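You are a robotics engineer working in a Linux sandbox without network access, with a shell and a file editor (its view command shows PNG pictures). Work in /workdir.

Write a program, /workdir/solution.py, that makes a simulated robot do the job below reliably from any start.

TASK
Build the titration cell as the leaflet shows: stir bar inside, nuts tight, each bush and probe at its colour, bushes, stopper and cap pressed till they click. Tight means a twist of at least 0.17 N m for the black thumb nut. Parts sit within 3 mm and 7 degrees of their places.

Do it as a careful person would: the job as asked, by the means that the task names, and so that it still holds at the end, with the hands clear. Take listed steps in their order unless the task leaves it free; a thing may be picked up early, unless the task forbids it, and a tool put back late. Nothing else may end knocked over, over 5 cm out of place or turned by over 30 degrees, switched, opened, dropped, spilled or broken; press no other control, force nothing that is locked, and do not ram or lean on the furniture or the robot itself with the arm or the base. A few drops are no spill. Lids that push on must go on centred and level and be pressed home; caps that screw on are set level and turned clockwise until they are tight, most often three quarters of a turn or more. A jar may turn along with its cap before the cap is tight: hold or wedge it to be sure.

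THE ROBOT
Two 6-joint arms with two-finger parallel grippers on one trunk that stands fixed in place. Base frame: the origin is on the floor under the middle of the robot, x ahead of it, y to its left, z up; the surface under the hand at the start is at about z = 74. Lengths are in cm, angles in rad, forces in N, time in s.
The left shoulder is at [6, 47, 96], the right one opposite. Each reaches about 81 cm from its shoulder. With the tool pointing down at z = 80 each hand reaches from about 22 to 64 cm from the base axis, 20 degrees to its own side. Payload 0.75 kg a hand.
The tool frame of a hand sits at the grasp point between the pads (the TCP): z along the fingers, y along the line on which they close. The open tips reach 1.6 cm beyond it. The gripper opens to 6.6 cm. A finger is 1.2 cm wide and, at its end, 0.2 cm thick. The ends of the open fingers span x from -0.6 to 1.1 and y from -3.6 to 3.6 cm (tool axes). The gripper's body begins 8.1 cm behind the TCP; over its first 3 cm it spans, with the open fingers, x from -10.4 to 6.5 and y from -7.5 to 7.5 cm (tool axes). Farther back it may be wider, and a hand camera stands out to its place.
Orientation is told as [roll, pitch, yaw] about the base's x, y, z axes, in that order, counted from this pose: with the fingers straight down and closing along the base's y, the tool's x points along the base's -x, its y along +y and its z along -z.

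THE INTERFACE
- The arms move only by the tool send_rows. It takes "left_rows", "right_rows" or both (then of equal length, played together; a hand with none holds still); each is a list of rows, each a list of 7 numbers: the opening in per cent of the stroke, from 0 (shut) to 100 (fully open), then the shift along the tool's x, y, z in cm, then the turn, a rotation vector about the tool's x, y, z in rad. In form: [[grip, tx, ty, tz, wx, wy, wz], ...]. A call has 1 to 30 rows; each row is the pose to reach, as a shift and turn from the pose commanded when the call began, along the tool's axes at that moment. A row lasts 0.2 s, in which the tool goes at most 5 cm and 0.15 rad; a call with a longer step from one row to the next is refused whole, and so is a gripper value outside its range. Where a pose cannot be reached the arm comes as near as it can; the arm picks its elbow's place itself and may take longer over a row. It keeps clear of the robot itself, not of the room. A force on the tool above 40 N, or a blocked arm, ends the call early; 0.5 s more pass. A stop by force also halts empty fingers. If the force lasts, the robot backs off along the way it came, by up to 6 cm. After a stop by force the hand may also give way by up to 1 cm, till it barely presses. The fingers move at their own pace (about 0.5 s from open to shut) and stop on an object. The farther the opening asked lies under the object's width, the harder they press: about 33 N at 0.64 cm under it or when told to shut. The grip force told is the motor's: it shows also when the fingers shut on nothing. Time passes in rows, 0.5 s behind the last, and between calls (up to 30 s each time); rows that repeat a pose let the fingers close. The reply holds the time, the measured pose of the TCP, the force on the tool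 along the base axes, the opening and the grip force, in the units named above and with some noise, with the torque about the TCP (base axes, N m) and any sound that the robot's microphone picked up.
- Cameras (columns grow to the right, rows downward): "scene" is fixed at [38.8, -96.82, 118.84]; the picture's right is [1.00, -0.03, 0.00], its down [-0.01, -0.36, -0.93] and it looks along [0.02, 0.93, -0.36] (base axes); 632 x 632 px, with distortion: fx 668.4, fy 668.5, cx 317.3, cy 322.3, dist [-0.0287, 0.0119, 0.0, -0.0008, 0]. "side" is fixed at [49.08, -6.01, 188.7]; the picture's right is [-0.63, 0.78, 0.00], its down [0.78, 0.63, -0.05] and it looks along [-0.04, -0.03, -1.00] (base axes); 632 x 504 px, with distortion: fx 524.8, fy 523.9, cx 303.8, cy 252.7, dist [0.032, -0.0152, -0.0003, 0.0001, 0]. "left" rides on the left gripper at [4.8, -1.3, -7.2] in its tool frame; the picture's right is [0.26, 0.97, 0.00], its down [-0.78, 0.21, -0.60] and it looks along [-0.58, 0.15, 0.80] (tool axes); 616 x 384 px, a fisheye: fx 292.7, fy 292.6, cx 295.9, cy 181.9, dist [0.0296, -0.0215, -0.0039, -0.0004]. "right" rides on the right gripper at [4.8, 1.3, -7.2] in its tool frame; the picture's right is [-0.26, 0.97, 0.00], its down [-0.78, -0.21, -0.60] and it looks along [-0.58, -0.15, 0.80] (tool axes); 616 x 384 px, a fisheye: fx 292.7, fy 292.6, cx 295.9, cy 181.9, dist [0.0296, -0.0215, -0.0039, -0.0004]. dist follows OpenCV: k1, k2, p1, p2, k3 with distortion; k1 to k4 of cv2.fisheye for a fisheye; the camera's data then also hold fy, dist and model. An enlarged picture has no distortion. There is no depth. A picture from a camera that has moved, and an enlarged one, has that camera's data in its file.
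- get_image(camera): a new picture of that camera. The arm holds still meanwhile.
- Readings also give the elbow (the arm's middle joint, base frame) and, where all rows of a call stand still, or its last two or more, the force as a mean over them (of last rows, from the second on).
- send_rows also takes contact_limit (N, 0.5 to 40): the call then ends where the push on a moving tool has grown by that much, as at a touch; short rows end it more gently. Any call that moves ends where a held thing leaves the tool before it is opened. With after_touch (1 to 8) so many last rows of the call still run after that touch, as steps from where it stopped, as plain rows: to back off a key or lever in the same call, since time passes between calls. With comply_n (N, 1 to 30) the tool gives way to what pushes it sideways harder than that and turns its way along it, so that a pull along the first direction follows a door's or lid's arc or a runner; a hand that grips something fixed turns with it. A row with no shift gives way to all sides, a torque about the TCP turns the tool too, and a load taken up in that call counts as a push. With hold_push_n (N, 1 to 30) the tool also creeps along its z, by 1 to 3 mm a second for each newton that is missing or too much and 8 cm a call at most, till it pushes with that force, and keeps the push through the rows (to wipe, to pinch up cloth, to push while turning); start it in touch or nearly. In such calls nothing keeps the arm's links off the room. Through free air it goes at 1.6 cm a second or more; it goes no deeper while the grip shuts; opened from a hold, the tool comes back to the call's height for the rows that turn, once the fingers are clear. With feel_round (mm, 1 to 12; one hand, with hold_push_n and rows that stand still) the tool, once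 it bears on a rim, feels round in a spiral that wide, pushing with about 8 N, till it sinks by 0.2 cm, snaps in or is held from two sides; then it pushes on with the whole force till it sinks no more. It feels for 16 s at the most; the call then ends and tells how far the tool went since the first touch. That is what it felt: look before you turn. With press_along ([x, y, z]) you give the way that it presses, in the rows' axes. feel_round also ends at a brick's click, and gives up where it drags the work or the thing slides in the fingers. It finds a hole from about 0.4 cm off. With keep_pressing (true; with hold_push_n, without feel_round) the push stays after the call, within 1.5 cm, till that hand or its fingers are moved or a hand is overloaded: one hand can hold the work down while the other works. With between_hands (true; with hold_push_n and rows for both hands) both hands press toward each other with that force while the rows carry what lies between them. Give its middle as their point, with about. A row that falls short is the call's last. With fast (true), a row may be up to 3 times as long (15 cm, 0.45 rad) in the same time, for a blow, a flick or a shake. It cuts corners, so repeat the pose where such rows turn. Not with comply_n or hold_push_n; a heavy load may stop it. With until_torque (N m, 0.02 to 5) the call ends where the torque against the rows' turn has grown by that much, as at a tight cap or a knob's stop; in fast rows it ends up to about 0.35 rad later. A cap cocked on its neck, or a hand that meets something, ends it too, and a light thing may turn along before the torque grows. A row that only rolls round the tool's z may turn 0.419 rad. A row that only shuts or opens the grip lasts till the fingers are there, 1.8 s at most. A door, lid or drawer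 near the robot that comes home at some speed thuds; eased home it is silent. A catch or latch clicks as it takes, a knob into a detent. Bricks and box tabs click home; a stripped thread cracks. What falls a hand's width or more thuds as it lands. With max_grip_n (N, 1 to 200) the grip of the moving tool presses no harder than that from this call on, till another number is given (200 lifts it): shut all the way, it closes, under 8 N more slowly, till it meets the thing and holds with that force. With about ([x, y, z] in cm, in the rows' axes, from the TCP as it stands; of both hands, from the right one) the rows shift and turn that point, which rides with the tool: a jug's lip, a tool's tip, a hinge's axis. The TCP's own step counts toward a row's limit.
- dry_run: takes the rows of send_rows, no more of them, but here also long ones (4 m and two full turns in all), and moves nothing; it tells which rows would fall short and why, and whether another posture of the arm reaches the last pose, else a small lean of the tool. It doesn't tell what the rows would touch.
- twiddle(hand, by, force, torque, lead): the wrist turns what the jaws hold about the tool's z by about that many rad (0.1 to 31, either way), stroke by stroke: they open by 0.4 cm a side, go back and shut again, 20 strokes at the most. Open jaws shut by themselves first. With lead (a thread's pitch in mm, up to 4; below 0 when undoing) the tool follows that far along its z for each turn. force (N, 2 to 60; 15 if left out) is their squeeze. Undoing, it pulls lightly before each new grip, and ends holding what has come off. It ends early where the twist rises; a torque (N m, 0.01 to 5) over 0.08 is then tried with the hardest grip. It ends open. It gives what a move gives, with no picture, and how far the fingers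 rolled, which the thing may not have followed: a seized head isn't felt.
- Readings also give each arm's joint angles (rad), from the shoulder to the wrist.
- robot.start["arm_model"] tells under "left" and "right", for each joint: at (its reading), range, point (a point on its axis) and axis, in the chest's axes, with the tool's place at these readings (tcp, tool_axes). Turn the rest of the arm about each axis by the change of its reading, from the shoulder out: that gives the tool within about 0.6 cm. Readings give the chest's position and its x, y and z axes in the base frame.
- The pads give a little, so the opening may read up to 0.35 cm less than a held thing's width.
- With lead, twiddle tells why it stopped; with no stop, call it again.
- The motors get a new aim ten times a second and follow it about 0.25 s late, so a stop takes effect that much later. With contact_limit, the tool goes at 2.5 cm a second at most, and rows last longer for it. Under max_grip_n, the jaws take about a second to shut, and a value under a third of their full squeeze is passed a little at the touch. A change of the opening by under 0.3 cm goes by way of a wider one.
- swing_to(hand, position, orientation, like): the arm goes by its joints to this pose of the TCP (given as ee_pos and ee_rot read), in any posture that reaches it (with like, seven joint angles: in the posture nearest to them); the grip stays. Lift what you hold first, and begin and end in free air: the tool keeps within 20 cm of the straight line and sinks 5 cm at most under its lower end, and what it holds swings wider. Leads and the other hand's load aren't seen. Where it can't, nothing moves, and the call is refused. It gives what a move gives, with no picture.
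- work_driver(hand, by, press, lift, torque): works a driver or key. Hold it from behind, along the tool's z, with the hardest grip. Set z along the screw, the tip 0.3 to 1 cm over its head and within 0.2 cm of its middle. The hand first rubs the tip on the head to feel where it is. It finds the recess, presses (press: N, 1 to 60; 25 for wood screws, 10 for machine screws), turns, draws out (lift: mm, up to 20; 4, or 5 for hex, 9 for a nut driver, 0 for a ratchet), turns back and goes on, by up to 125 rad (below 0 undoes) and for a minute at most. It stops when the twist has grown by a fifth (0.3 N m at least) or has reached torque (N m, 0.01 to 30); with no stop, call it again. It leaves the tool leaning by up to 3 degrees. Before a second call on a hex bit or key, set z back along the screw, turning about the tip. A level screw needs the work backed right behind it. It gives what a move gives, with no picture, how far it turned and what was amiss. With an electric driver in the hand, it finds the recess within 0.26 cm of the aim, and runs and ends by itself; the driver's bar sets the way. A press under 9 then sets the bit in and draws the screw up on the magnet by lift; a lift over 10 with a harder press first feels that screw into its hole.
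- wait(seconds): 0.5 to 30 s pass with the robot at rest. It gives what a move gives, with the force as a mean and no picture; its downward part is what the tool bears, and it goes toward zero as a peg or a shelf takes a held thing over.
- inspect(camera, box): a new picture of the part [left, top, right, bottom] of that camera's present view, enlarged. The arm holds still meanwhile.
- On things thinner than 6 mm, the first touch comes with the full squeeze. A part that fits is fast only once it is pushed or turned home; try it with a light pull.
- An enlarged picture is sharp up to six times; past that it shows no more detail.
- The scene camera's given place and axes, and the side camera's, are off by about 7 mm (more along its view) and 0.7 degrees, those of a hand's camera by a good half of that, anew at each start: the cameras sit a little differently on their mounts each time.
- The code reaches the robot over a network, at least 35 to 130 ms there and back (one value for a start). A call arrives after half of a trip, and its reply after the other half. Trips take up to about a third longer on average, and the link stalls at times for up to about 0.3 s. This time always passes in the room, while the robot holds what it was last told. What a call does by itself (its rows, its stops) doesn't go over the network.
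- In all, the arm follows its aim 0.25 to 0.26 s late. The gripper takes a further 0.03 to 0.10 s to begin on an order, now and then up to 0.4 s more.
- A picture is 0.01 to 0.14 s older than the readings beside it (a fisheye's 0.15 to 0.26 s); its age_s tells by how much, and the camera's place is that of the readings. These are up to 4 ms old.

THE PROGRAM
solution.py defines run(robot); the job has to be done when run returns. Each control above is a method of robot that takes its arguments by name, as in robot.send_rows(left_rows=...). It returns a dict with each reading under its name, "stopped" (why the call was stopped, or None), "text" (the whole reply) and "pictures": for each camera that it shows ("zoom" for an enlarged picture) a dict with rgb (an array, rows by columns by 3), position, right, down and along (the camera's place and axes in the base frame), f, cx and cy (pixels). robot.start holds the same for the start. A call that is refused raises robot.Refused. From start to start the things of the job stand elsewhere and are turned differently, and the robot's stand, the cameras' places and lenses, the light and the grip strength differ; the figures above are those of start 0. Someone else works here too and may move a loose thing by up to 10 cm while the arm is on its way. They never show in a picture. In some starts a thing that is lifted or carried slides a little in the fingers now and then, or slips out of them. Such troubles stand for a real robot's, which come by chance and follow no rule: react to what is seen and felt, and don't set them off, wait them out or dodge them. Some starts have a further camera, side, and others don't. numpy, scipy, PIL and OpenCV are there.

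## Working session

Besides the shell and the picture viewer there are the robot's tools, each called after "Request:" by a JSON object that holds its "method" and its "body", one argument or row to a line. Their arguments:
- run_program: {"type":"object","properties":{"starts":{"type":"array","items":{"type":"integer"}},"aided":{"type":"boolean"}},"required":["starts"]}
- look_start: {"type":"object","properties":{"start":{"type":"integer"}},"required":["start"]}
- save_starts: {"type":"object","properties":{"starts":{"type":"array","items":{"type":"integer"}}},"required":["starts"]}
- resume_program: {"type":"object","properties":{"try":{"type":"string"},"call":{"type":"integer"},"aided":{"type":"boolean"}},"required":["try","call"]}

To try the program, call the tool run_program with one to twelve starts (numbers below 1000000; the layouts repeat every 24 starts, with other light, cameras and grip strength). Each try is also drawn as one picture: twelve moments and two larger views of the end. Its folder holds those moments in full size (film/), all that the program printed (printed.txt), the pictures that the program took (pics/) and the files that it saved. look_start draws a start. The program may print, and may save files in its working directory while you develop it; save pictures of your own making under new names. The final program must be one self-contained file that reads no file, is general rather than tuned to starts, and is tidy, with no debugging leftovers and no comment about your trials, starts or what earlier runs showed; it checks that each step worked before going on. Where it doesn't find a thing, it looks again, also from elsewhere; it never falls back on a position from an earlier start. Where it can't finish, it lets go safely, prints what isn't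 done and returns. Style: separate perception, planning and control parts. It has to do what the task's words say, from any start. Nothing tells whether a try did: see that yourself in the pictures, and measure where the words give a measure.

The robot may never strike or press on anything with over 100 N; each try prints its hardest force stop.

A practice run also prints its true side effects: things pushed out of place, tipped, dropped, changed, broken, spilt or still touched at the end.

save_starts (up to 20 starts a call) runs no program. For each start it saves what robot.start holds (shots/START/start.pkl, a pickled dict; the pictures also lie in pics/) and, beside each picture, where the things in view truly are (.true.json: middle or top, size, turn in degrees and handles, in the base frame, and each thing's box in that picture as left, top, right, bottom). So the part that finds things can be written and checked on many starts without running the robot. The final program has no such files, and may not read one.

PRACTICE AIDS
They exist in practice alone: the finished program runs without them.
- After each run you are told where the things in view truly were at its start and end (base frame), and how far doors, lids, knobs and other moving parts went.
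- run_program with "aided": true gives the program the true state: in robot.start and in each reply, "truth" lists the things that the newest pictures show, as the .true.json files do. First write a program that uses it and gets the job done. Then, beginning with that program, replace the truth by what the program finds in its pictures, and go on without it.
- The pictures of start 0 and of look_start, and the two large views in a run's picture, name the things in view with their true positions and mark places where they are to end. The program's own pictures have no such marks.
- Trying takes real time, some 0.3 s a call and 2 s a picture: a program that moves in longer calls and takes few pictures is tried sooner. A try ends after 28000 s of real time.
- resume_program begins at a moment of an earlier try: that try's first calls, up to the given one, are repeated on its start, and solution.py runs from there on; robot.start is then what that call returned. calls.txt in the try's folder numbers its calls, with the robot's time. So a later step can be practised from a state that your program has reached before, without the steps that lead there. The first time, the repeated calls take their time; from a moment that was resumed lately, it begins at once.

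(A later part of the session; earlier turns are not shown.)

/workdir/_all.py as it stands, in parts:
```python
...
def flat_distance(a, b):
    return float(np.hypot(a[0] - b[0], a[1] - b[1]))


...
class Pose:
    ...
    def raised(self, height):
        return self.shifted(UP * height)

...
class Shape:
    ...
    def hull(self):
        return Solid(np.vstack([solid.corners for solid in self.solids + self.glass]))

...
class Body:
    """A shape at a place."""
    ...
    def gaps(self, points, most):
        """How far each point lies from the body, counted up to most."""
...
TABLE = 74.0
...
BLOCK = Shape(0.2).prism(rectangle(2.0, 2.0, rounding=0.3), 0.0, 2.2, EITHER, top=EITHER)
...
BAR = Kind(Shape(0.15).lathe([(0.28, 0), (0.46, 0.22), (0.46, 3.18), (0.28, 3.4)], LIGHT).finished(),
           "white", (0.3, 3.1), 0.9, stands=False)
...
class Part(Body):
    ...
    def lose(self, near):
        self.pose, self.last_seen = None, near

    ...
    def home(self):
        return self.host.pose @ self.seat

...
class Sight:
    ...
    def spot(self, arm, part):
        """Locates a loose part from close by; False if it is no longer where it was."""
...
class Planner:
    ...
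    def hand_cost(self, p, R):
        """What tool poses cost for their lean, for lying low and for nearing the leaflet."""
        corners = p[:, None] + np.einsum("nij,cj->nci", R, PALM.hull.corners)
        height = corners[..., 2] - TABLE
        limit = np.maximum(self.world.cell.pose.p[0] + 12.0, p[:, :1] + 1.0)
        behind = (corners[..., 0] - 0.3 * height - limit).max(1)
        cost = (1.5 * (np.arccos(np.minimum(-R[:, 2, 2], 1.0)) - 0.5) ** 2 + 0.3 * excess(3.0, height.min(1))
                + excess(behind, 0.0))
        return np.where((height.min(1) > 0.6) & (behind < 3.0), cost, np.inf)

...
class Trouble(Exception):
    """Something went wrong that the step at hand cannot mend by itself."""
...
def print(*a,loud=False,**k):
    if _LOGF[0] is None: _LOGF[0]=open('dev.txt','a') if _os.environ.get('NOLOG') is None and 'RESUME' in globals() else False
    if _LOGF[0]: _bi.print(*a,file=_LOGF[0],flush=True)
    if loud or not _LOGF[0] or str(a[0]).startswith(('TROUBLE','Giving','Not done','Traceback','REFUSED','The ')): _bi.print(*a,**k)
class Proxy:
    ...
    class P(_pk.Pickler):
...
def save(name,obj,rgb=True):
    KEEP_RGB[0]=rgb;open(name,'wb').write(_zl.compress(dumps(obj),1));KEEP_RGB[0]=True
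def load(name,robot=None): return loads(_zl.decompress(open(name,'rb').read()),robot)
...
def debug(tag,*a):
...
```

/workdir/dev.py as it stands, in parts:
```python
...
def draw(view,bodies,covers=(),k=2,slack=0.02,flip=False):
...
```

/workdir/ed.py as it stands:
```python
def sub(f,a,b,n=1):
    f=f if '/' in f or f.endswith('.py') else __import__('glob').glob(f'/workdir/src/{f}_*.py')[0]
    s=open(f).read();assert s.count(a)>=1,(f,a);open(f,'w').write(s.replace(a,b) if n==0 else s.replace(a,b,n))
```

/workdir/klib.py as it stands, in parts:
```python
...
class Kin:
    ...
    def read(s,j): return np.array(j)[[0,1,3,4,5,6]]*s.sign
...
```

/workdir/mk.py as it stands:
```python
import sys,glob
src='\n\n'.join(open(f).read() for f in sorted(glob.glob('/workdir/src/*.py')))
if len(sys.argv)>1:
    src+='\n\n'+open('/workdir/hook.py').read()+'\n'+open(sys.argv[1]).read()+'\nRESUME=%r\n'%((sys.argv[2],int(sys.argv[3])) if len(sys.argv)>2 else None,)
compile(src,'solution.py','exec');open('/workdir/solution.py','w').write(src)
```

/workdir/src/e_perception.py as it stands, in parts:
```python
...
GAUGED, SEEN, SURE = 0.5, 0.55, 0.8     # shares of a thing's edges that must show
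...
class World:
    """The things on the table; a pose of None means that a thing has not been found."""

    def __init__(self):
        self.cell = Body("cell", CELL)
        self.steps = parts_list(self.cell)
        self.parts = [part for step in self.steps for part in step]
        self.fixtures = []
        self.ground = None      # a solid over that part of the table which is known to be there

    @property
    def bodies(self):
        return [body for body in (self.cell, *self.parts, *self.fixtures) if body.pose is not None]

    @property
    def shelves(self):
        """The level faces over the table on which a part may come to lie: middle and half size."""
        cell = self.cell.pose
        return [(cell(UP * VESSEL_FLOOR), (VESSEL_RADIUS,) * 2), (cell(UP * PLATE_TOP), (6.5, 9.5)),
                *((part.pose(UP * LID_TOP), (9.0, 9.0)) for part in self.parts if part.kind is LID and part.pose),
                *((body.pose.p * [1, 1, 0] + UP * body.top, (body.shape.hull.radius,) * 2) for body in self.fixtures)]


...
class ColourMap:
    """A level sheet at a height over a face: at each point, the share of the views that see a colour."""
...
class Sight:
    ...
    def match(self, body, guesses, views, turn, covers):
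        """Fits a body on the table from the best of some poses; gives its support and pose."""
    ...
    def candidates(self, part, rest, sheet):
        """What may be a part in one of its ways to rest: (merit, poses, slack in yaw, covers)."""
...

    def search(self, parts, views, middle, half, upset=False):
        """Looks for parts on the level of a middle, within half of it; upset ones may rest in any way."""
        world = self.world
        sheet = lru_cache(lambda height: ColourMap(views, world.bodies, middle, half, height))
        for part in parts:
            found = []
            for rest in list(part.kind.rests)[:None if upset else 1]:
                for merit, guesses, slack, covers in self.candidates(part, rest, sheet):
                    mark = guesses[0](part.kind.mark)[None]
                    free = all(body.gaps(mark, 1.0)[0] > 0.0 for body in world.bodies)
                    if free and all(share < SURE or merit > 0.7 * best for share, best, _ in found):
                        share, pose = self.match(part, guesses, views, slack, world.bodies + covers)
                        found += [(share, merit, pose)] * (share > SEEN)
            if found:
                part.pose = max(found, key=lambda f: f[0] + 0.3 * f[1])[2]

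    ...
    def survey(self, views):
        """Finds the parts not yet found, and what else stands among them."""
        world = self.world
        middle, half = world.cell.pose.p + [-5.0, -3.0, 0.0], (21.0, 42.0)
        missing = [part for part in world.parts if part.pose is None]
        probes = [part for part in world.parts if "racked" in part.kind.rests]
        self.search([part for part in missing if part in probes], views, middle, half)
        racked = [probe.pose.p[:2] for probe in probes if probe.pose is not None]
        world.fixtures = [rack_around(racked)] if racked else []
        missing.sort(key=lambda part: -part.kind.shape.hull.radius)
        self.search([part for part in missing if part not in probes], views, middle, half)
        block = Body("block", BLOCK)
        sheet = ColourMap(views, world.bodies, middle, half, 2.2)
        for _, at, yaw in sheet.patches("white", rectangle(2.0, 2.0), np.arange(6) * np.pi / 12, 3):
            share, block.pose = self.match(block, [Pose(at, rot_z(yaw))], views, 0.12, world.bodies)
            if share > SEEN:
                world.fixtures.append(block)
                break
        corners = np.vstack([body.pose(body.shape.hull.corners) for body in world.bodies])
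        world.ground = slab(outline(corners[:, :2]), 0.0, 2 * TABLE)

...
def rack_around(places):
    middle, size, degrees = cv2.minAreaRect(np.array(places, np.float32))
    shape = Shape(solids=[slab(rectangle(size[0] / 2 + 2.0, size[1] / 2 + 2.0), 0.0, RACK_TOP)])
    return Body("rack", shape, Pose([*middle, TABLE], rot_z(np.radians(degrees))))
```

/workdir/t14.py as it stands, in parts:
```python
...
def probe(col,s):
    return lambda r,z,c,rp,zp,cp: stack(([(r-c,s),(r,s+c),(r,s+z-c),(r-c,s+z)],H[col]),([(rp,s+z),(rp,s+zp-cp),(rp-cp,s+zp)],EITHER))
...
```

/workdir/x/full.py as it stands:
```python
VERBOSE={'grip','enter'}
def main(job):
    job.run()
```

```bash
cd /workdir; export OMP_NUM_THREADS=1; cat > e1.py <<'E'
from ed import sub
s=open('src/e_perception.py').read()
a=s.index('    def search(self, parts, views');b=s.index('        block = Body("block", BLOCK)')
s=s[:a]+'''    def matches(self, part, rests, views, sheet):
        """Where a part may be, resting in one of some ways: (support, merit of its colour, pose)."""
        world, found = self.world, []
        for rest in rests:
            for merit, guesses, slack, covers in self.candidates(part, rest, sheet):
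                mark = guesses[0](part.kind.mark)
                free = mark[0] < world.rear and all(body.gaps(mark[None], 1.0)[0] > 0.0 for body in world.bodies)
                if free and all(share < SURE or merit > 0.7 * best for share, best, _ in found):
                    share, pose = self.match(part, guesses, views, slack, world.bodies + covers)
                    found += [(share, merit, pose)] * (share > SEEN)
        return found

    def sheets(self, views, middle, half):
        """Gives, for a height, the colour map over a level face."""
        return lru_cache(lambda height: ColourMap(views, self.world.bodies, middle, half, height))

    def search(self, parts, views, middle, half):
        """Looks for parts as they were laid out on the table, within half of a middle."""
        sheet = self.sheets(views, middle, half)
        for part in parts:
            found = self.matches(part, list(part.kind.rests)[:1], views, sheet)
            if found:
                part.pose = max(found, key=lambda match: match[0] + 0.3 * match[1])[2]

    def retrieve(self, part, views, place):
        """Looks for a lost part in its seat, on the table round a place and on what stands there."""
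        def likelihood(match):
            share, merit, pose = match
            return share + 0.3 * merit - (0.0 if last is None else 0.015 * flat_distance(pose.p, last))

        last, seated = part.last_seen, part.kind is not BAR and part.host.pose and part.home.raised(part.kind.thread)
        if seated and last is not None:
            share, pose = self.match(part, [seated], views, 0.0, self.world.bodies)
            if share > SURE and flat_distance(pose.p, seated.p) < 0.6:
                part.pose = seated
                return
        found = self.matches(part, part.kind.rests, views, self.sheets(views, place, (16.0, 16.0)))
        rests = [rest for rest in part.kind.rests if rest != "racked"]
        for middle, half in self.world.shelves:
            if flat_distance(middle, place) < 16.0:
                found += self.matches(part, rests, views, self.sheets(views, middle, half))
        debug("say", "  matches", [(round(s, 2), round(m, 2), p(part.kind.mark).round(1)) for s, m, p in found])
        if found:
            part.pose = max(found, key=likelihood)[2]

    def survey(self, views):
        """Finds the parts not yet found, and what else stands among them."""
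        world = self.world
        middle, half = world.cell.pose.p + [-5.0, -3.0, 0.0], (21.0, 42.0)
        missing = [part for part in world.parts if part.pose is None]
        probes = [part for part in world.parts if "racked" in part.kind.rests]
        self.search([part for part in missing if part in probes], views, middle, half)
        racked = [probe.pose.p[:2] for probe in probes if probe.pose is not None]
        world.fixtures = [rack_around(racked)] if racked else []
        missing.sort(key=lambda part: -part.kind.shape.hull.radius)
        self.search([part for part in missing if part not in probes], views, middle, half)
'''+s[b:]
open('src/e_perception.py','w').write(s)
sub('e','''    @property
    def shelves(self):''','''    @property
    def rear(self):
        """The x at which the room for the job ends; the leaflet stands there."""
        return self.cell.pose.p[0] + 12.0

    @property
    def shelves(self):''')
sub('f','limit = np.maximum(self.world.cell.pose.p[0] + 12.0, p[:, :1] + 1.0)','limit = np.maximum(self.world.rear, p[:, :1] + 1.0)')
E
python3 e1.py; cat > t35.py <<'E'
from dev import *
import time
job=load(sys.argv[1]);P={p.name:p for p in job.world.parts};part=P[sys.argv[2]];part.pose=None
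print(part.last_seen);t=time.time()
job.sight.retrieve(part,job.views,np.array([*part.last_seen[:2],TABLE]));print(time.time()-t,part.pose and part.middle)
sheet([draw(v,[part] if part.pose else [],job.world.bodies,k=1.5,flip=True) for v in job.views],'v/a.png',2)
E
python3 t35.py runs/024_start1/find_0102.bin "stir bar"; python3 - <<'E'
import json,glob
import numpy as np
for f in sorted(glob.glob('/workdir/shots/*/pics/*scene.true.json'),key=lambda f:int(f.split('/')[3]))[:24]:
    t=json.load(open(f));t=t.get('things',t) if isinstance(t,dict) else t
    g=lambda x:x.get('centre') or x.get('middle') or x.get('top')
    cell=[g(x) for x in t if 'cell' in x['name'] or 'stand' in x['name'] or 'vessel' in x['name']][:1]
    if f.split('/')[3]=='0': print([(x['name'],g(x)) for x in t])
E
```

```text
[58.08 -4.84 77.85]
  matches [(0.84, np.float64(0.32), array([65.6,  7. , 74.5])), (0.72, np.float64(0.74), array([58.8, -4.3, 78.3])), (0.57, np.float64(0.42), array([54.5, -2.1, 78.3]))]
0.823047399520874 [58.79 -4.34 78.31]
[('long stir bar', [27.4, 15.9, 74.5]), ('cell lid', [54.6, 26.5, 75.5]), ('blue electrode', [53.4, -27.3, 79.8]), ('yellow temperature probe', [49.4, -23.4, 79.4]), ('red dosing tip', [47.9, -28.2, 79.6]), ('green gas frit', [54.9, -22.5, 79.4]), ('orange drying tube', [51.9, -32.1, 81.3]), ('black thumb nut', [34.1, 28.2, 74.7]), ('black thumb nut', [31.6, 21.1, 74.7]), ('blue port bush', [36.2, 17.4, 75.1]), ('yellow port bush', [49.1, 15.7, 75.1]), ('red port bush', [46.8, -13.2, 75.1]), ('green port bush', [59.0, -39.7, 75.1]), ('orange port bush', [33.2, 4.5, 75.1]), ('orange drying tube cap', [39.1, -24.1, 74.6]), ('purple stopper', [37.3, -9.4, 75.5])]
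```

View /workdir/v/a.png

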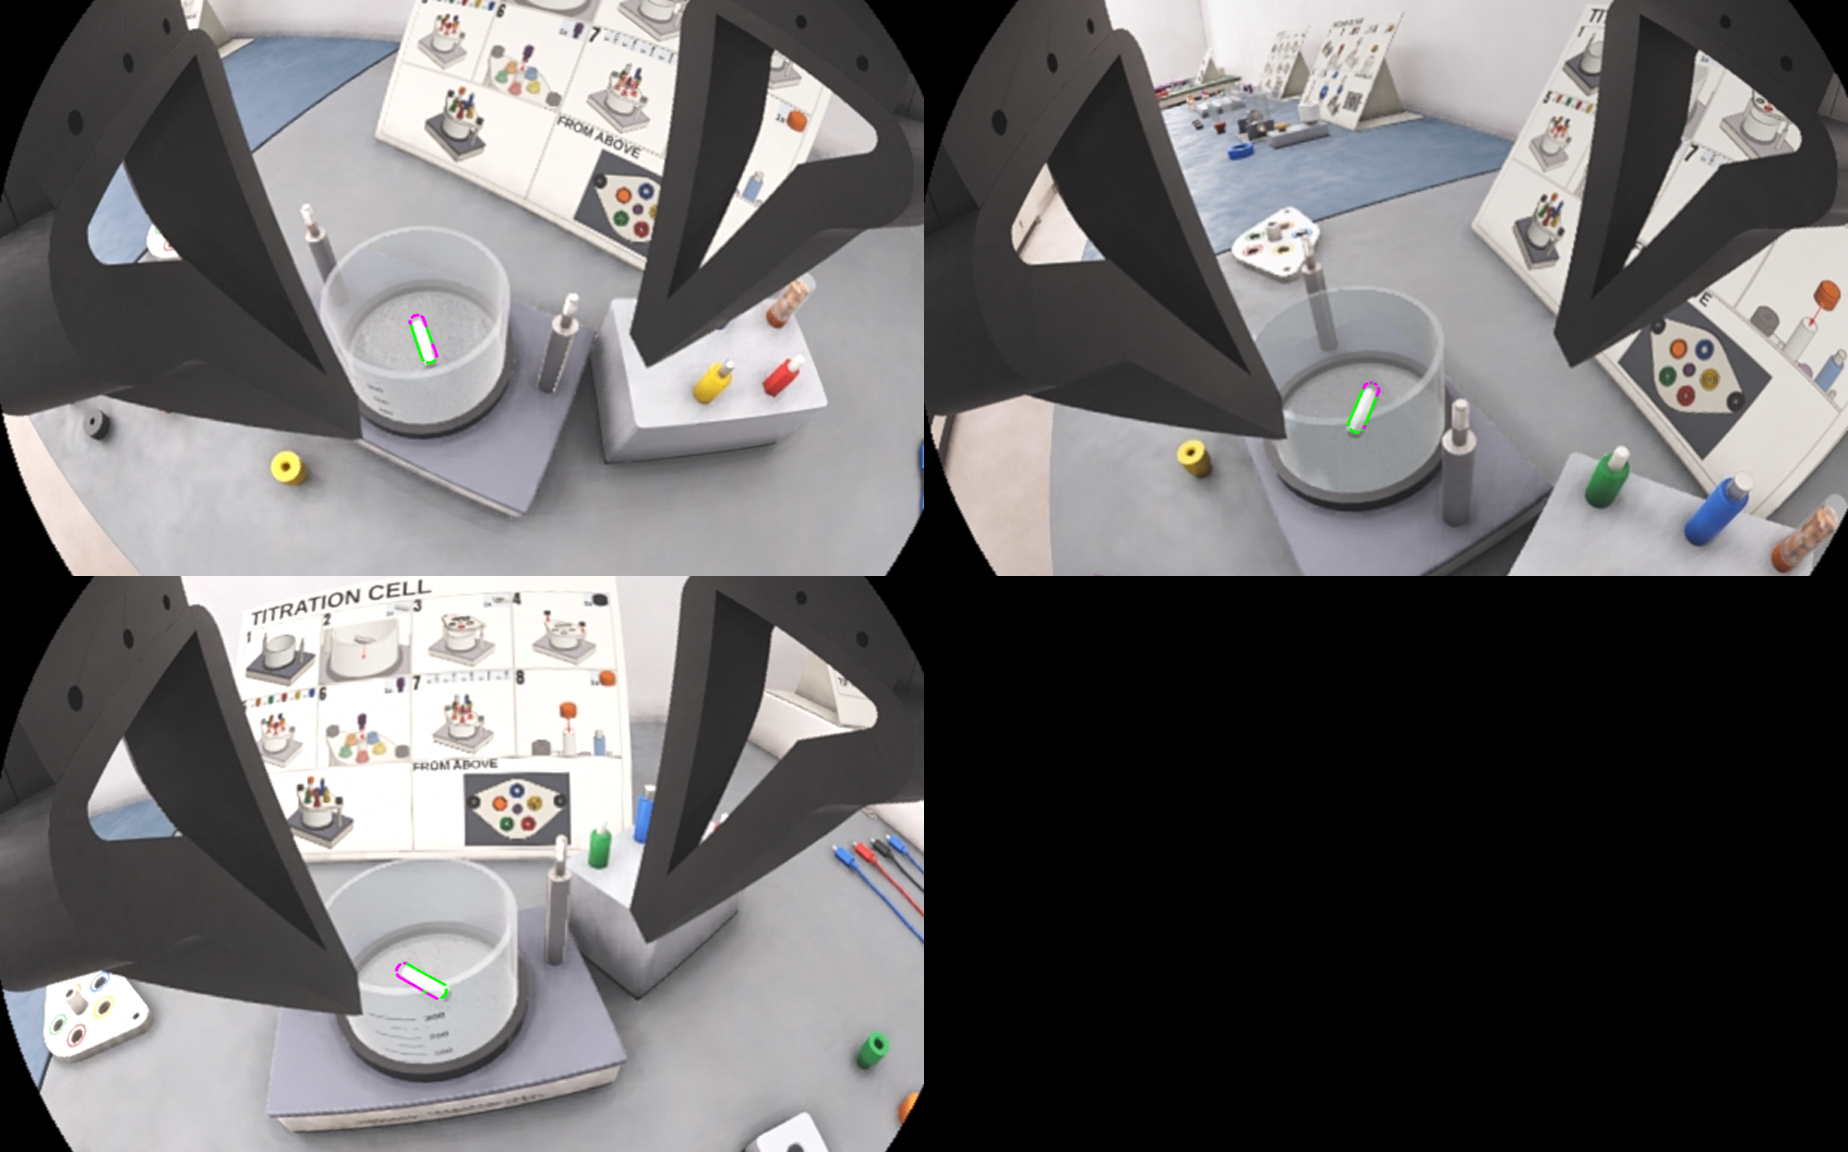

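```bash
cd /workdir; python3 - <<'E'
import json,glob,collections
S=collections.defaultdict(collections.Counter)
for d in sorted(glob.glob('/workdir/shots/*'),key=lambda f:int(f.split('/')[3])):
    seen={}
    for f in glob.glob(d+'/pics/*.true.json'):
        t=json.load(open(f));t=t.get('things',t) if isinstance(t,dict) else t
        for x in t: seen[x['name']]=tuple(x.get('size',()))
    for k,v in seen.items(): S[k][v]+=1
for k,v in S.items(): print(k,dict(v))
print(len(glob.glob('/workdir/shots/*')))
E
```

```text
long stir bar {(3.4, 0.9, 0.9): 32}
cell lid {(18.2, 10.8, 3.0): 32}
blue electrode {(1.5, 1.5, 10.4): 32}
yellow temperature probe {(1.4, 1.4, 9.6): 32}
red dosing tip {(1.4, 1.4, 9.2): 32}
green gas frit {(1.4, 1.4, 9.6): 32}
orange drying tube {(1.6, 1.6, 7.4): 32}
black thumb nut {(2.5, 2.5, 1.5): 32}
blue port bush {(2.0, 1.9, 2.2): 32}
yellow port bush {(2.0, 1.9, 2.2): 32}
red port bush {(2.0, 1.9, 2.2): 32}
green port bush {(2.0, 1.9, 2.2): 32}
orange port bush {(2.0, 1.9, 2.2): 32}
orange drying tube cap {(2.2, 2.2, 1.3): 32}
purple stopper {(1.6, 1.6, 3.0): 32}
32
```

```bash
cd /workdir; python3 - <<'E'
from PIL import Image
import numpy as np
a=[Image.open(f'runs/024_start{s}/dbg_00{k}.jpg').crop((130,130,490,490)).resize((720,720),Image.BICUBIC) for s,k in ((9,1),(1,2))]
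Image.fromarray(np.hstack(a)).save('v/a.png')
E
```

```text
(no output)
```

View /workdir/v/a.png

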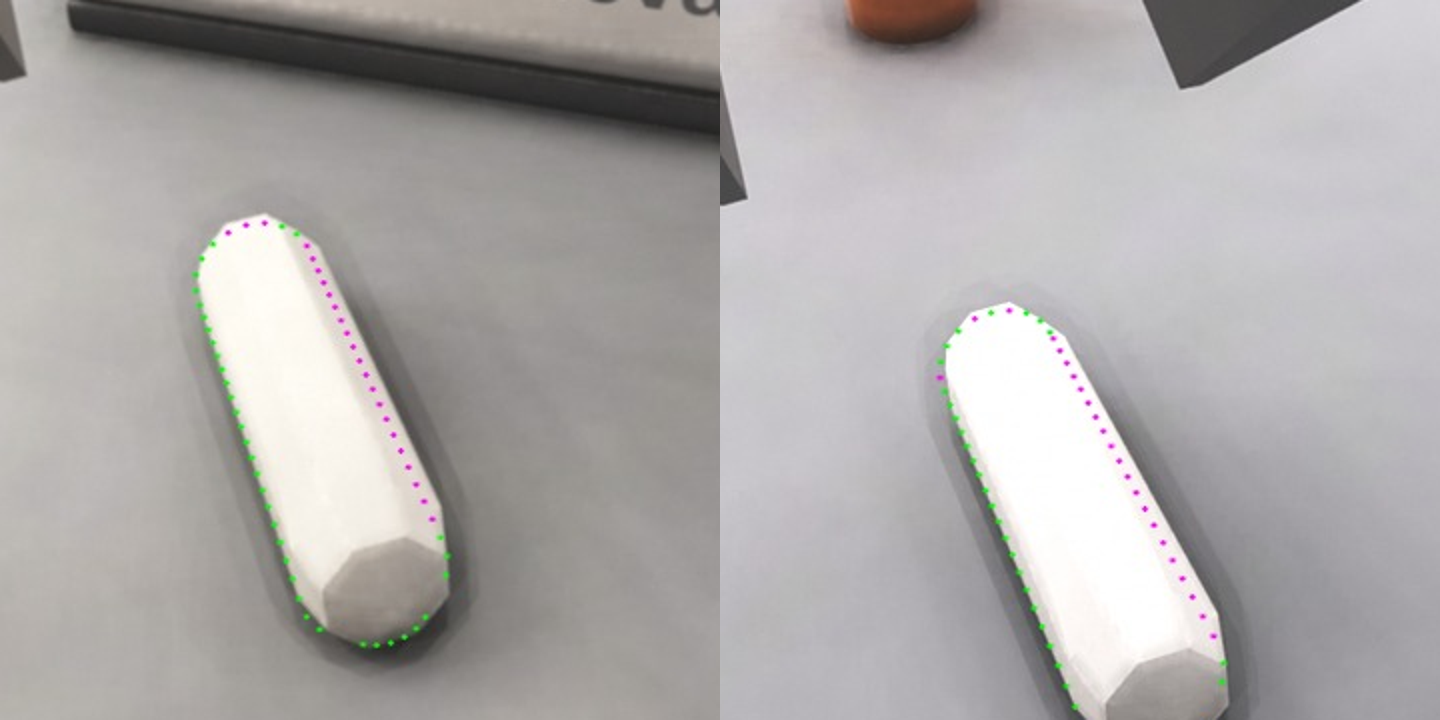

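```bash
cd /workdir; export OMP_NUM_THREADS=1; cat > e1.py <<'E'
from ed import sub
sub('b','[(0.28, 0), (0.46, 0.22), (0.46, 3.18), (0.28, 3.4)]','[(0.34, 0), (0.48, 0.2), (0.48, 3.2), (0.34, 3.4)]')
sub('b','''        self.tried = []         # the tool poses in which the fingers have missed it

''','''        self.tried = []         # the tool poses in which it could not be taken
        self.mirages = []       # the places where it seemed to be, but was not on a closer look

''')
sub('b','''    @property
    def home(self):''','''    def doubt(self):
        self.mirages.append(self.middle)
        self.lose(self.middle)

    def may_be_at(self, point):
        return sum(flat_distance(point, mirage) < 2.0 for mirage in self.mirages) < 3

    @property
    def home(self):''')
sub('e','''                free = mark[0] < world.rear and all(body.gaps(mark[None], 1.0)[0] > 0.0 for body in world.bodies)
''','''                free = (mark[0] < world.rear and part.may_be_at(mark)
                        and all(body.gaps(mark[None], 1.0)[0] > 0.0 for body in world.bodies))
''')
sub('h','''            part.lose(part.middle)
            raise Trouble(f"there is no way''','''            part.doubt()
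            raise Trouble(f"there is no way''')
sub('h','''        if not self.sight.spot(arm, part):
            part.lose(part.middle)
            raise Trouble(f"the {part.name} is not where it was")
        part.tried.append(leg.pick)
''','''        part.tried.append(leg.pick)
        if not self.sight.spot(arm, part):
            part.doubt()
            raise Trouble(f"the {part.name} is not where it was")
''')
sub('h','ATTEMPTS = 7','ATTEMPTS = 10')
E
python3 e1.py; python3 mk.py x/full.py
```

```text
(no output)
```

Request:
{"method": "run_program", "body": {
  "starts": [1,6,15,7,8,10,11,12],
  "aided": true
}}

```text
start 1: the program ran to its end; ended at 1700 s after 1074 calls; force stops 2, the hardest at 40 N; side effects: none; picture: runs/025_start1/film.png
truly, at the start (base frame, cm): long stir bar middle [40.1, 7.7, 74.5], turned -5.0 degrees; cell lid middle [62.0, 27.3, 75.5], turned -108.0 degrees; blue electrode middle [66.1, -21.7, 79.8], turned -65.0 degrees; yellow temperature probe middle [60.5, -21.6, 79.4], turned -65.0 degrees; red dosing tip middle [62.6, -26.1, 79.6], turned -65.0 degrees; green gas frit middle [64.0, -17.2, 79.4], turned -65.0 degrees; orange drying tube middle [68.2, -26.3, 81.3], turned -65.0 degrees; black thumb nut middle [46.0, 22.6, 74.7], turned 32.0 degrees; black thumb nut middle [40.5, 17.8, 74.7], turned -144.0 degrees; blue port bush middle [40.1, 24.0, 75.1], turned 85.0 degrees; yellow port bush middle [47.7, -0.4, 75.1], turned -121.0 degrees; red port bush middle [41.2, -16.4, 75.1], turned 69.0 degrees; green port bush middle [46.1, -32.3, 75.1], turned 150.0 degrees; orange port bush middle [46.3, 12.5, 75.1], turned 7.0 degrees; orange drying tube cap middle [40.2, -33.6, 74.6],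 turned -70.0 degrees; purple stopper middle [39.8, -7.9, 75.5], turned -158.0 degrees
truly, at the end (base frame, cm): long stir bar middle [58.5, -4.7, 78.3], turned -142.0 degrees; cell lid middle [58.0, -5.1, 85.5], turned -91.0 degrees; blue electrode middle [61.4, -5.1, 85.2], turned -52.0 degrees; yellow temperature probe middle [59.1, -8.2, 84.8], turned -65.0 degrees; red dosing tip middle [55.4, -7.0, 85.0], turned -1.0 degrees; green gas frit middle [55.4, -3.1, 84.8], turned -51.0 degrees; orange drying tube middle [59.1, -1.9, 86.7], turned -49.0 degrees; black thumb nut middle [59.4, 2.8, 85.7], turned -136.0 degrees; black thumb nut middle [59.4, -12.8, 85.8], turned -103.0 degrees; blue port bush middle [61.3, -5.1, 85.1], turned 69.0 degrees; yellow port bush middle [59.0, -8.2, 85.1], turned -90.0 degrees; red port bush middle [55.3, -7.0, 85.1], turned 99.0 degrees; green port bush middle [55.4, -3.1, 85.1], turned 155.0 degrees; orange port bush middle [59.1, -1.9, 85.1], turned -8.0 degrees; orange drying tube cap middle [40.7, -33.6, 74.6], turned -66.0 degrees; purple stopper middle [58.0, -5.0, 87.1], turned 170.0 degrees
TROUBLE stopped in row 6 (left hand): the force on the tool passed its limit at 40 N (the readings are from after the stop); the commanded pose is now the measured one
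TROUBLE stopped in row 6 (left hand): the force on the tool passed its limit at 40 N (the readings are from after the stop); the commanded pose is now the measured one
REFUSED swing_to it found no way there; nothing moved
REFUSED swing_to it found no way there; nothing moved
TROUBLE the cap does not go into its seat
TROUBLE the cap does not go into its seat
TROUBLE the cap does not go into its seat
TROUBLE the cap does not go into its seat
TROUBLE the cap does not go into its seat
TROUBLE the cap does not go into its seat
TROUBLE the cap does not go into its seat
TROUBLE the cap does not go into its seat
TROUBLE the cap does not go into its seat
TROUBLE the cap does not go into its seat
Giving up: the cap does not go into its seat
REFUSED swing_to it found no way there; nothing moved
Not done: the cap is not in place
end 1071 t=2329 20:03:47

start 6: the program ran to its end; ended at 254 s after 218 calls; force stops 0; side effects: none; picture: runs/025_start6/film.png
truly, at the start (base frame, cm): long stir bar middle [33.7, -16.7, 74.5], turned -125.0 degrees; cell lid middle [56.4, 10.8, 75.5], turned -102.0 degrees; blue electrode middle [58.3, -29.0, 79.8], turned -59.0 degrees; yellow temperature probe middle [52.7, -29.4, 79.4], turned -59.0 degrees; red dosing tip middle [55.3, -33.7, 79.6], turned -59.0 degrees; green gas frit middle [55.8, -24.7, 79.4], turned -59.0 degrees; orange drying tube middle [60.9, -33.3, 81.3], turned -59.0 degrees; black thumb nut middle [26.4, 20.2, 74.7], turned -103.0 degrees; black thumb nut middle [29.0, 6.2, 74.7], turned 3.0 degrees; blue port bush middle [46.2, 21.7, 75.1], turned 36.0 degrees; yellow port bush middle [34.4, 7.5, 75.1], turned 40.0 degrees; red port bush middle [37.2, -21.4, 75.1], turned 134.0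 degrees; green port bush middle [44.4, -37.8, 75.1], turned -175.0 degrees; orange port bush middle [43.6, 7.1, 75.1], turned 114.0 degrees; orange drying tube cap middle [39.9, -29.0, 74.6], turned 19.0 degrees; purple stopper middle [38.7, -32.9, 75.5], turned 80.0 degrees
truly, at the end (base frame, cm): long stir bar middle [33.7, -16.7, 74.5], turned -125.0 degrees; cell lid middle [56.4, 10.8, 75.5], turned -102.0 degrees; blue electrode middle [58.3, -29.0, 79.8], turned -59.0 degrees; yellow temperature probe middle [52.7, -29.4, 79.4], turned -59.0 degrees; red dosing tip middle [55.3, -33.7, 79.6], turned -59.0 degrees; green gas frit middle [55.8, -24.7, 79.4], turned -59.0 degrees; orange drying tube middle [60.9, -33.3, 81.3], turned -59.0 degrees; black thumb nut middle [26.4, 20.2, 74.7], turned -103.0 degrees; black thumb nut middle [29.0, 6.2, 74.7], turned 3.0 degrees; blue port bush middle [46.2, 21.7, 75.1], turned 36.0 degrees; yellow port bush middle [34.4, 7.5, 75.1], turned 40.0 degrees; red port bush middle [37.2, -21.4, 75.1], turned 134.0 degrees; green port bush middle [44.4, -37.8, 75.1], turned -175.0 degrees; orange port bush middle [43.6, 7.1, 75.1], turned 114.0 degrees; orange drying tube cap middle [39.9, -29.0, 74.6], turned 19.0 degrees; purple stopper middle [38.7, -32.9, 75.5], turned 80.0 degrees
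TROUBLE the orange probe is nowhere to be seen
TROUBLE the orange probe is nowhere to be seen
Giving up: the orange probe is nowhere to be seen
Not done: the stir bar is not in place
Not done: the lid is not in place
Not done: the left thumb nut is not in place
Not done: the right thumb nut is not in place
Not done: the blue bush is not in place
Not done: the orange bush is not in place
Not done: the green bush is not in place
Not done: the red bush is not in place
Not done: the yellow bush is not in place
Not done: the stopper is not in place
Not done: the blue probe is not in place
Not done: the yellow probe is not in place
Not done: the green probe is not in place
Not done: the red probe is not in place
Not done: the orange probe is not in place
Not done: the cap is not in place
end 218 t=382 20:04:35

start 15: the program ran to its end; ended at 262 s after 220 calls; force stops 0; side effects: none; picture: runs/025_start15/film.png
truly, at the start (base frame, cm): long stir bar middle [29.9, 24.1, 74.5], turned -106.0 degrees; cell lid middle [54.3, 36.6, 75.5], turned 107.0 degrees; blue electrode middle [59.3, -9.1, 79.8], turned -114.0 degrees; yellow temperature probe middle [55.7, -4.8, 79.4], turned -114.0 degrees; red dosing tip middle [53.7, -9.3, 79.6], turned -114.0 degrees; green gas frit middle [61.3, -4.5, 79.4], turned -114.0 degrees; orange drying tube middle [57.3, -13.6, 81.3], turned -114.0 degrees; black thumb nut middle [27.5, 40.2, 74.7], turned 49.0 degrees; black thumb nut middle [29.6, 32.7, 74.7], turned -34.0 degrees; blue port bush middle [50.6, 22.4, 75.1], turned -87.0 degrees; yellow port bush middle [37.8, 28.7, 75.1], turned 76.0 degrees; red port bush middle [46.3, -5.4, 75.1], turned -15.0 degrees; green port bush middle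 [54.2, -29.7, 75.1], turned 41.0 degrees; orange port bush middle [31.9, 12.3, 75.1], turned 23.0 degrees; orange drying tube cap middle [39.5, -19.8, 74.6], turned 74.0 degrees; purple stopper middle [36.4, -2.6, 75.5], turned -84.0 degrees
truly, at the end (base frame, cm): long stir bar middle [29.9, 24.1, 74.5], turned -106.0 degrees; cell lid middle [54.3, 36.6, 75.5], turned 107.0 degrees; blue electrode middle [59.3, -9.1, 79.8], turned -114.0 degrees; yellow temperature probe middle [55.7, -4.8, 79.4], turned -114.0 degrees; red dosing tip middle [53.7, -9.3, 79.6], turned -114.0 degrees; green gas frit middle [61.3, -4.5, 79.4], turned -114.0 degrees; orange drying tube middle [57.3, -13.6, 81.3], turned -114.0 degrees; black thumb nut middle [27.5, 40.2, 74.7], turned 49.0 degrees; black thumb nut middle [29.6, 32.7, 74.7], turned -34.0 degrees; blue port bush middle [50.6, 22.4, 75.1], turned -87.0 degrees; yellow port bush middle [37.8, 28.7, 75.1], turned 76.0 degrees; red port bush middle [46.3, -5.4, 75.1], turned -15.0 degrees; green port bush middle [54.2, -29.7, 75.1], turned 41.0 degrees; orange port bush middle [31.9, 12.3, 75.1], turned 23.0 degrees; orange drying tube cap middle [39.5, -19.8, 74.6], turned 74.0 degrees; purple stopper middle [36.4, -2.6, 75.5], turned -84.0 degrees
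TROUBLE the green probe is nowhere to be seen
TROUBLE the green probe is nowhere to be seen
Giving up: the green probe is nowhere to be seen
Not done: the stir bar is not in place
Not done: the lid is not in place
Not done: the left thumb nut is not in place
Not done: the right thumb nut is not in place
Not done: the blue bush is not in place
Not done: the orange bush is not in place
Not done: the green bush is not in place
Not done: the red bush is not in place
Not done: the yellow bush is not in place
Not done: the stopper is not in place
Not done: the blue probe is not in place
Not done: the yellow probe is not in place
Not done: the green probe is not in place
Not done: the red probe is not in place
Not done: the orange probe is not in place
Not done: the cap is not in place
end 220 t=398 20:04:44

start 7: the program ran to its end; ended at 279 s after 223 calls; force stops 0; side effects: none; picture: runs/025_start7/film.png
truly, at the start (base frame, cm): long stir bar middle [33.5, -4.8, 74.5], turned -38.0 degrees; cell lid middle [58.8, 22.4, 75.5], turned -65.0 degrees; blue electrode middle [56.3, -25.3, 79.8], turned -92.0 degrees; yellow temperature probe middle [51.5, -22.6, 79.4], turned -92.0 degrees; red dosing tip middle [51.2, -27.6, 79.6], turned -92.0 degrees; green gas frit middle [56.6, -20.3, 79.4], turned -92.0 degrees; orange drying tube middle [56.1, -30.3, 81.3], turned -92.0 degrees; black thumb nut middle [38.6, 21.2, 74.7], turned 98.0 degrees; black thumb nut middle [32.0, 13.6, 74.7], turned -8.0 degrees; blue port bush middle [43.0, 30.3, 75.1], turned 19.0 degrees; yellow port bush middle [40.3, 16.6, 75.1], turned 33.0 degrees; red port bush middle [40.3, -17.1, 75.1], turned 55.0 degrees; green port bush middle [37.2, -24.6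, 75.1], turned 137.0 degrees; orange port bush middle [32.8, 2.7, 75.1], turned -114.0 degrees; orange drying tube cap middle [35.8, -31.5, 74.6], turned 120.0 degrees; purple stopper middle [26.8, -14.0, 75.5], turned 135.0 degrees
truly, at the end (base frame, cm): long stir bar middle [48.2, 0.3, 78.3], turned -131.0 degrees; cell lid middle [64.2, 24.2, 75.5], turned -65.0 degrees; blue electrode middle [56.3, -25.3, 79.8], turned -92.0 degrees; yellow temperature probe middle [51.5, -22.6, 79.4], turned -92.0 degrees; red dosing tip middle [51.2, -27.6, 79.6], turned -92.0 degrees; green gas frit middle [56.6, -20.3, 79.4], turned -92.0 degrees; orange drying tube middle [56.1, -30.3, 81.3], turned -92.0 degrees; black thumb nut middle [38.6, 21.2, 74.7], turned 98.0 degrees; black thumb nut middle [32.0, 13.6, 74.7], turned -8.0 degrees; blue port bush middle [43.0, 30.3, 75.1], turned 19.0 degrees; yellow port bush middle [40.3, 16.6, 75.1], turned 33.0 degrees; red port bush middle [40.3, -17.1, 75.1], turned 55.0 degrees; green port bush middle [37.2, -24.6, 75.1], turned 137.0 degrees; orange port bush middle [32.8, 2.7, 75.1], turned -114.0 degrees; orange drying tube cap middle [35.8, -31.5, 74.6], turned 120.0 degrees; purple stopper middle [26.8, -14.0, 75.5], turned 135.0 degrees
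TROUBLE the lid is not where it was
TROUBLE the lid is nowhere to be seen
TROUBLE the lid is nowhere to be seen
Giving up: the lid is nowhere to be seen
Not done: the lid is not in place
Not done: the left thumb nut is not in place
Not done: the right thumb nut is not in place
Not done: the blue bush is not in place
Not done: the orange bush is not in place
Not done: the green bush is not in place
Not done: the red bush is not in place
Not done: the yellow bush is not in place
Not done: the stopper is not in place
Not done: the blue probe is not in place
Not done: the yellow probe is not in place
Not done: the green probe is not in place
Not done: the red probe is not in place
Not done: the orange probe is not in place
Not done: the cap is not in place
end 223 t=410 20:03:35

start 8: the program ran to its end; ended at 1617 s after 955 calls; force stops 4, the hardest at 40 N; side effects: none; picture: runs/025_start8/film.png
truly, at the start (base frame, cm): long stir bar middle [28.8, -7.3, 74.5], turned -46.0 degrees; cell lid middle [51.6, 24.5, 75.5], turned -100.0 degrees; blue electrode middle [53.0, -34.3, 79.8], turned -66.0 degrees; yellow temperature probe middle [47.4, -34.1, 79.4], turned -66.0 degrees; red dosing tip middle [49.5, -38.7, 79.6], turned -66.0 degrees; green gas frit middle [51.0, -29.8, 79.4], turned -66.0 degrees; orange drying tube middle [55.1, -38.9, 81.3], turned -66.0 degrees; black thumb nut middle [33.1, 23.5, 74.7], turned 126.0 degrees; black thumb nut middle [31.4, 14.8, 74.7], turned 106.0 degrees; blue port bush middle [47.0, 11.2, 75.1], turned -61.0 degrees; yellow port bush middle [30.1, 9.7, 75.1], turned 31.0 degrees; red port bush middle [33.7, -17.5, 75.1], turned -6.0 degrees; green port bush middle [39.5, -34.1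, 75.1], turned 8.0 degrees; orange port bush middle [34.9, -9.7, 75.1], turned 155.0 degrees; orange drying tube cap middle [34.7, -32.9, 74.6], turned -1.0 degrees; purple stopper middle [40.5, -24.5, 75.5], turned -60.0 degrees
truly, at the end (base frame, cm): long stir bar middle [48.4, -9.5, 78.3], turned -132.0 degrees; cell lid middle [48.0, -9.9, 85.5], turned -90.0 degrees; blue electrode middle [51.3, -9.9, 85.2], turned -42.0 degrees; yellow temperature probe middle [49.1, -13.0, 84.8], turned -40.0 degrees; red dosing tip middle [45.3, -11.9, 85.0], turned -58.0 degrees; green gas frit middle [45.4, -8.0, 84.8], turned -41.0 degrees; orange drying tube middle [49.0, -6.8, 86.7], turned -53.0 degrees; black thumb nut middle [49.4, -17.8, 85.8], turned 127.0 degrees; black thumb nut middle [49.4, -2.2, 85.7], turned -45.0 degrees; blue port bush middle [51.3, -9.9, 85.1], turned -106.0 degrees; yellow port bush middle [49.0, -13.0, 85.1], turned 18.0 degrees; red port bush middle [45.3, -11.8, 85.1], turned -33.0 degrees; green port bush middle [45.3, -8.0, 85.1], turned 7.0 degrees; orange port bush middle [49.0, -6.8, 85.1], turned 143.0 degrees; orange drying tube cap middle [49.0, -6.8, 90.3], turned 26.0 degrees; purple stopper middle [48.0, -9.9, 87.1], turned -32.0 degrees
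REFUSED swing_to it found no way there; nothing moved
REFUSED swing_to it found no way there; nothing moved
TROUBLE stopped in row 7 (right hand): the force on the tool passed its limit at 40 N (the readings are from after the stop); the commanded pose is now the measured one
TROUBLE stopped in row 7 (right hand): the force on the tool passed its limit at 40 N (the readings are from after the stop); the commanded pose is now the measured one
TROUBLE stopped in row 7 (right hand): the force on the tool passed its limit at 40 N (the readings are from after the stop); the commanded pose is now the measured one
TROUBLE stopped in row 7 (right hand): the force on the tool passed its limit at 40 N (the readings are from after the stop); the commanded pose is now the measured one
TROUBLE the cap is not where it was
REFUSED swing_to it found no way there; nothing moved
REFUSED swing_to it found no way there; nothing moved
REFUSED swing_to it found no way there; nothing moved
REFUSED swing_to it found no way there; nothing moved
REFUSED swing_to it found no way there; nothing moved
end 948 t=2128 20:03:47

start 10: the program ran to its end; ended at 255 s after 220 calls; force stops 0; side effects: none; picture: runs/025_start10/film.png
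truly, at the start (base frame, cm): long stir bar middle [34.1, -5.4, 74.5], turned -116.0 degrees; cell lid middle [55.7, 13.0, 75.5], turned -106.0 degrees; blue electrode middle [58.9, -36.9, 79.8], turned -124.0 degrees; yellow temperature probe middle [56.1, -32.0, 79.4], turned -124.0 degrees; red dosing tip middle [53.3, -36.1, 79.6], turned -124.0 degrees; green gas frit middle [61.7, -32.7, 79.4], turned -124.0 degrees; orange drying tube middle [56.1, -41.0, 81.3], turned -124.0 degrees; black thumb nut middle [30.1, 17.5, 74.7], turned 107.0 degrees; black thumb nut middle [29.4, 1.9, 74.7], turned 130.0 degrees; blue port bush middle [44.7, 19.7, 75.1], turned 142.0 degrees; yellow port bush middle [39.4, 7.3, 75.1], turned -29.0 degrees; red port bush middle [51.8, -23.0, 75.1], turned -177.0 degrees; green port bush middle [41.1, -35.0, 75.1], turned 108.0 degrees; orange port bush middle [35.9, 3.2, 75.1], turned 22.0 degrees; orange drying tube cap middle [30.9, -44.1, 74.6], turned -111.0 degrees; purple stopper middle [32.5, -15.9, 75.5], turned -5.0 degrees
truly, at the end (base frame, cm): long stir bar middle [34.1, -5.4, 74.5], turned -116.0 degrees; cell lid middle [55.7, 13.0, 75.5], turned -106.0 degrees; blue electrode middle [58.9, -36.9, 79.8], turned -124.0 degrees; yellow temperature probe middle [56.1, -32.0, 79.4], turned -124.0 degrees; red dosing tip middle [53.3, -36.1, 79.6], turned -124.0 degrees; green gas frit middle [61.7, -32.7, 79.4], turned -124.0 degrees; orange drying tube middle [56.1, -41.0, 81.3], turned -124.0 degrees; black thumb nut middle [30.1, 17.5, 74.7], turned 107.0 degrees; black thumb nut middle [29.4, 1.9, 74.7], turned 130.0 degrees; blue port bush middle [44.7, 19.7, 75.1], turned 142.0 degrees; yellow port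 bush middle [39.4, 7.3, 75.1], turned -29.0 degrees; red port bush middle [51.8, -23.0, 75.1], turned -177.0 degrees; green port bush middle [41.1, -35.0, 75.1], turned 108.0 degrees; orange port bush middle [35.9, 3.2, 75.1], turned 22.0 degrees; orange drying tube cap middle [30.9, -44.1, 74.6], turned -111.0 degrees; purple stopper middle [32.5, -15.9, 75.5], turned -5.0 degrees
TROUBLE the green probe is nowhere to be seen
TROUBLE the green probe is nowhere to be seen
Giving up: the green probe is nowhere to be seen
Not done: the stir bar is not in place
Not done: the lid is not in place
Not done: the left thumb nut is not in place
Not done: the right thumb nut is not in place
Not done: the blue bush is not in place
Not done: the orange bush is not in place
Not done: the green bush is not in place
Not done: the red bush is not in place
Not done: the yellow bush is not in place
Not done: the stopper is not in place
Not done: the blue probe is not in place
Not done: the yellow probe is not in place
Not done: the green probe is not in place
Not done: the red probe is not in place
Not done: the orange probe is not in place
Not done: the cap is not in place
end 220 t=396 20:04:48

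start 11: the program ran to its end; ended at 1238 s after 788 calls; force stops 0; side effects: none; picture: runs/025_start11/film.png
truly, at the start (base frame, cm): long stir bar middle [30.1, -0.6, 74.5], turned -38.0 degrees; cell lid middle [54.8, 14.7, 75.5], turned 166.0 degrees; blue electrode middle [53.8, -34.8, 79.8], turned -53.0 degrees; yellow temperature probe middle [48.3, -35.9, 79.4], turned -53.0 degrees; red dosing tip middle [51.3, -39.8, 79.6], turned -53.0 degrees; green gas frit middle [50.8, -30.9, 79.4], turned -53.0 degrees; orange drying tube middle [56.8, -38.8, 81.3], turned -53.0 degrees; black thumb nut middle [28.6, 14.4, 74.7], turned 151.0 degrees; black thumb nut middle [31.4, 8.8, 74.7], turned -124.0 degrees; blue port bush middle [35.6, 21.1, 75.1], turned 72.0 degrees; yellow port bush middle [39.6, 8.4, 75.1], turned 127.0 degrees; red port bush middle [36.7, -13.7, 75.1], turned -172.0 degrees; green port bush middle [38.3, -28.2, 75.1], turned 58.0 degrees; orange port bush middle [34.7, -3.1, 75.1], turned 176.0 degrees; orange drying tube cap middle [28.3, -38.4, 74.6], turned 56.0 degrees; purple stopper middle [32.8, -10.4, 75.5], turned -177.0 degrees
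truly, at the end (base frame, cm): long stir bar middle [48.1, -9.8, 78.3], turned -139.0 degrees; cell lid middle [48.0, -10.0, 85.5], turned -90.0 degrees; blue electrode middle [51.3, -9.9, 85.2], turned -34.0 degrees; yellow temperature probe middle [49.0, -13.1, 84.8], turned -29.0 degrees; red dosing tip middle [45.3, -11.9, 85.0], turned -37.0 degrees; green gas frit middle [45.3, -8.0, 84.8], turned -31.0 degrees; orange drying tube middle [48.9, -6.8, 86.7], turned -28.0 degrees; black thumb nut middle [49.4, -2.2, 85.7], turned -25.0 degrees; black thumb nut middle [49.4, -17.8, 85.8], turned 86.0 degrees; blue port bush middle [51.3, -9.9, 85.1], turned -4.0 degrees; yellow port bush middle [49.0, -13.1, 85.1], turned 127.0 degrees; red port bush middle [45.3, -11.9, 85.1], turned -171.0 degrees; green port bush middle [45.3, -8.0, 85.1], turned 45.0 degrees; orange port bush middle [49.0, -6.8, 85.1], turned 162.0 degrees; orange drying tube cap middle [49.0, -6.8, 90.3], turned -8.0 degrees; purple stopper middle [48.0, -10.0, 87.1], turned 169.0 degrees
TROUBLE the orange bush does not go into its seat
TROUBLE the blue probe does not go into its seat
end 788 t=1647 20:04:33

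start 12: the program ran to its end; ended at 280 s after 227 calls; force stops 0; side effects: none; picture: runs/025_start12/film.png
truly, at the start (base frame, cm): long stir bar middle [38.3, 19.4, 74.5], turned 76.0 degrees; cell lid middle [59.7, 28.4, 75.5], turned -97.0 degrees; blue electrode middle [66.0, -22.9, 79.8], turned -97.0 degrees; yellow temperature probe middle [61.3, -19.8, 79.4], turned -97.0 degrees; red dosing tip middle [60.8, -24.8, 79.6], turned -97.0 degrees; green gas frit middle [66.6, -17.9, 79.4], turned -97.0 degrees; orange drying tube middle [65.4, -27.9, 81.3], turned -97.0 degrees; black thumb nut middle [35.4, 24.5, 74.7], turned -22.0 degrees; black thumb nut middle [41.8, 10.7, 74.7], turned 125.0 degrees; blue port bush middle [33.6, 20.1, 75.1], turned -117.0 degrees; yellow port bush middle [47.3, 20.0, 75.1], turned -80.0 degrees; red port bush middle [39.3, -5.6, 75.1], turned -30.0 degrees; green port bush middle [54.7, -17.5, 75.1], turned -10.0 degrees; orange port bush middle [53.5, 14.9, 75.1], turned -163.0 degrees; orange drying tube cap middle [49.7, -17.4, 74.6], turned -10.0 degrees; purple stopper middle [37.0, 3.0, 75.5], turned 86.0 degrees
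truly, at the end (base frame, cm): long stir bar middle [38.3, 19.4, 74.5], turned 76.0 degrees; cell lid middle [59.7, 28.4, 75.5], turned -97.0 degrees; blue electrode middle [66.0, -22.9, 79.8], turned -97.0 degrees; yellow temperature probe middle [61.3, -19.8, 79.4], turned -97.0 degrees; red dosing tip middle [60.8, -24.8, 79.6], turned -97.0 degrees; green gas frit middle [66.6, -17.9, 79.4], turned -97.0 degrees; orange drying tube middle [65.4, -27.9, 81.3], turned -97.0 degrees; black thumb nut middle [35.4, 24.5, 74.7], turned -22.0 degrees; black thumb nut middle [41.8, 10.7, 74.7], turned 125.0 degrees; blue port bush middle [33.6, 20.1, 75.1], turned -117.0 degrees; yellow port bush middle [47.3, 20.0, 75.1], turned -80.0 degrees; red port bush middle [39.3, -5.6, 75.1], turned -30.0 degrees; green port bush middle [54.7, -17.5, 75.1], turned -10.0 degrees; orange port bush middle [53.5, 14.9, 75.1], turned -163.0 degrees; orange drying tube cap middle [49.7, -17.4, 74.6], turned -10.0 degrees; purple stopper middle [37.0, 3.0, 75.5], turned 86.0 degrees
TROUBLE the blue probe is nowhere to be seen
TROUBLE the green probe is nowhere to be seen
Giving up: the green probe is nowhere to be seen
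Not done: the stir bar is not in place
Not done: the lid is not in place
Not done: the left thumb nut is not in place
Not done: the right thumb nut is not in place
Not done: the blue bush is not in place
Not done: the orange bush is not in place
Not done: the green bush is not in place
Not done: the red bush is not in place
Not done: the yellow bush is not in place
Not done: the stopper is not in place
Not done: the blue probe is not in place
Not done: the yellow probe is not in place
Not done: the green probe is not in place
Not done: the red probe is not in place
Not done: the orange probe is not in place
Not done: the cap is not in place
end 227 t=432 20:03:26
```

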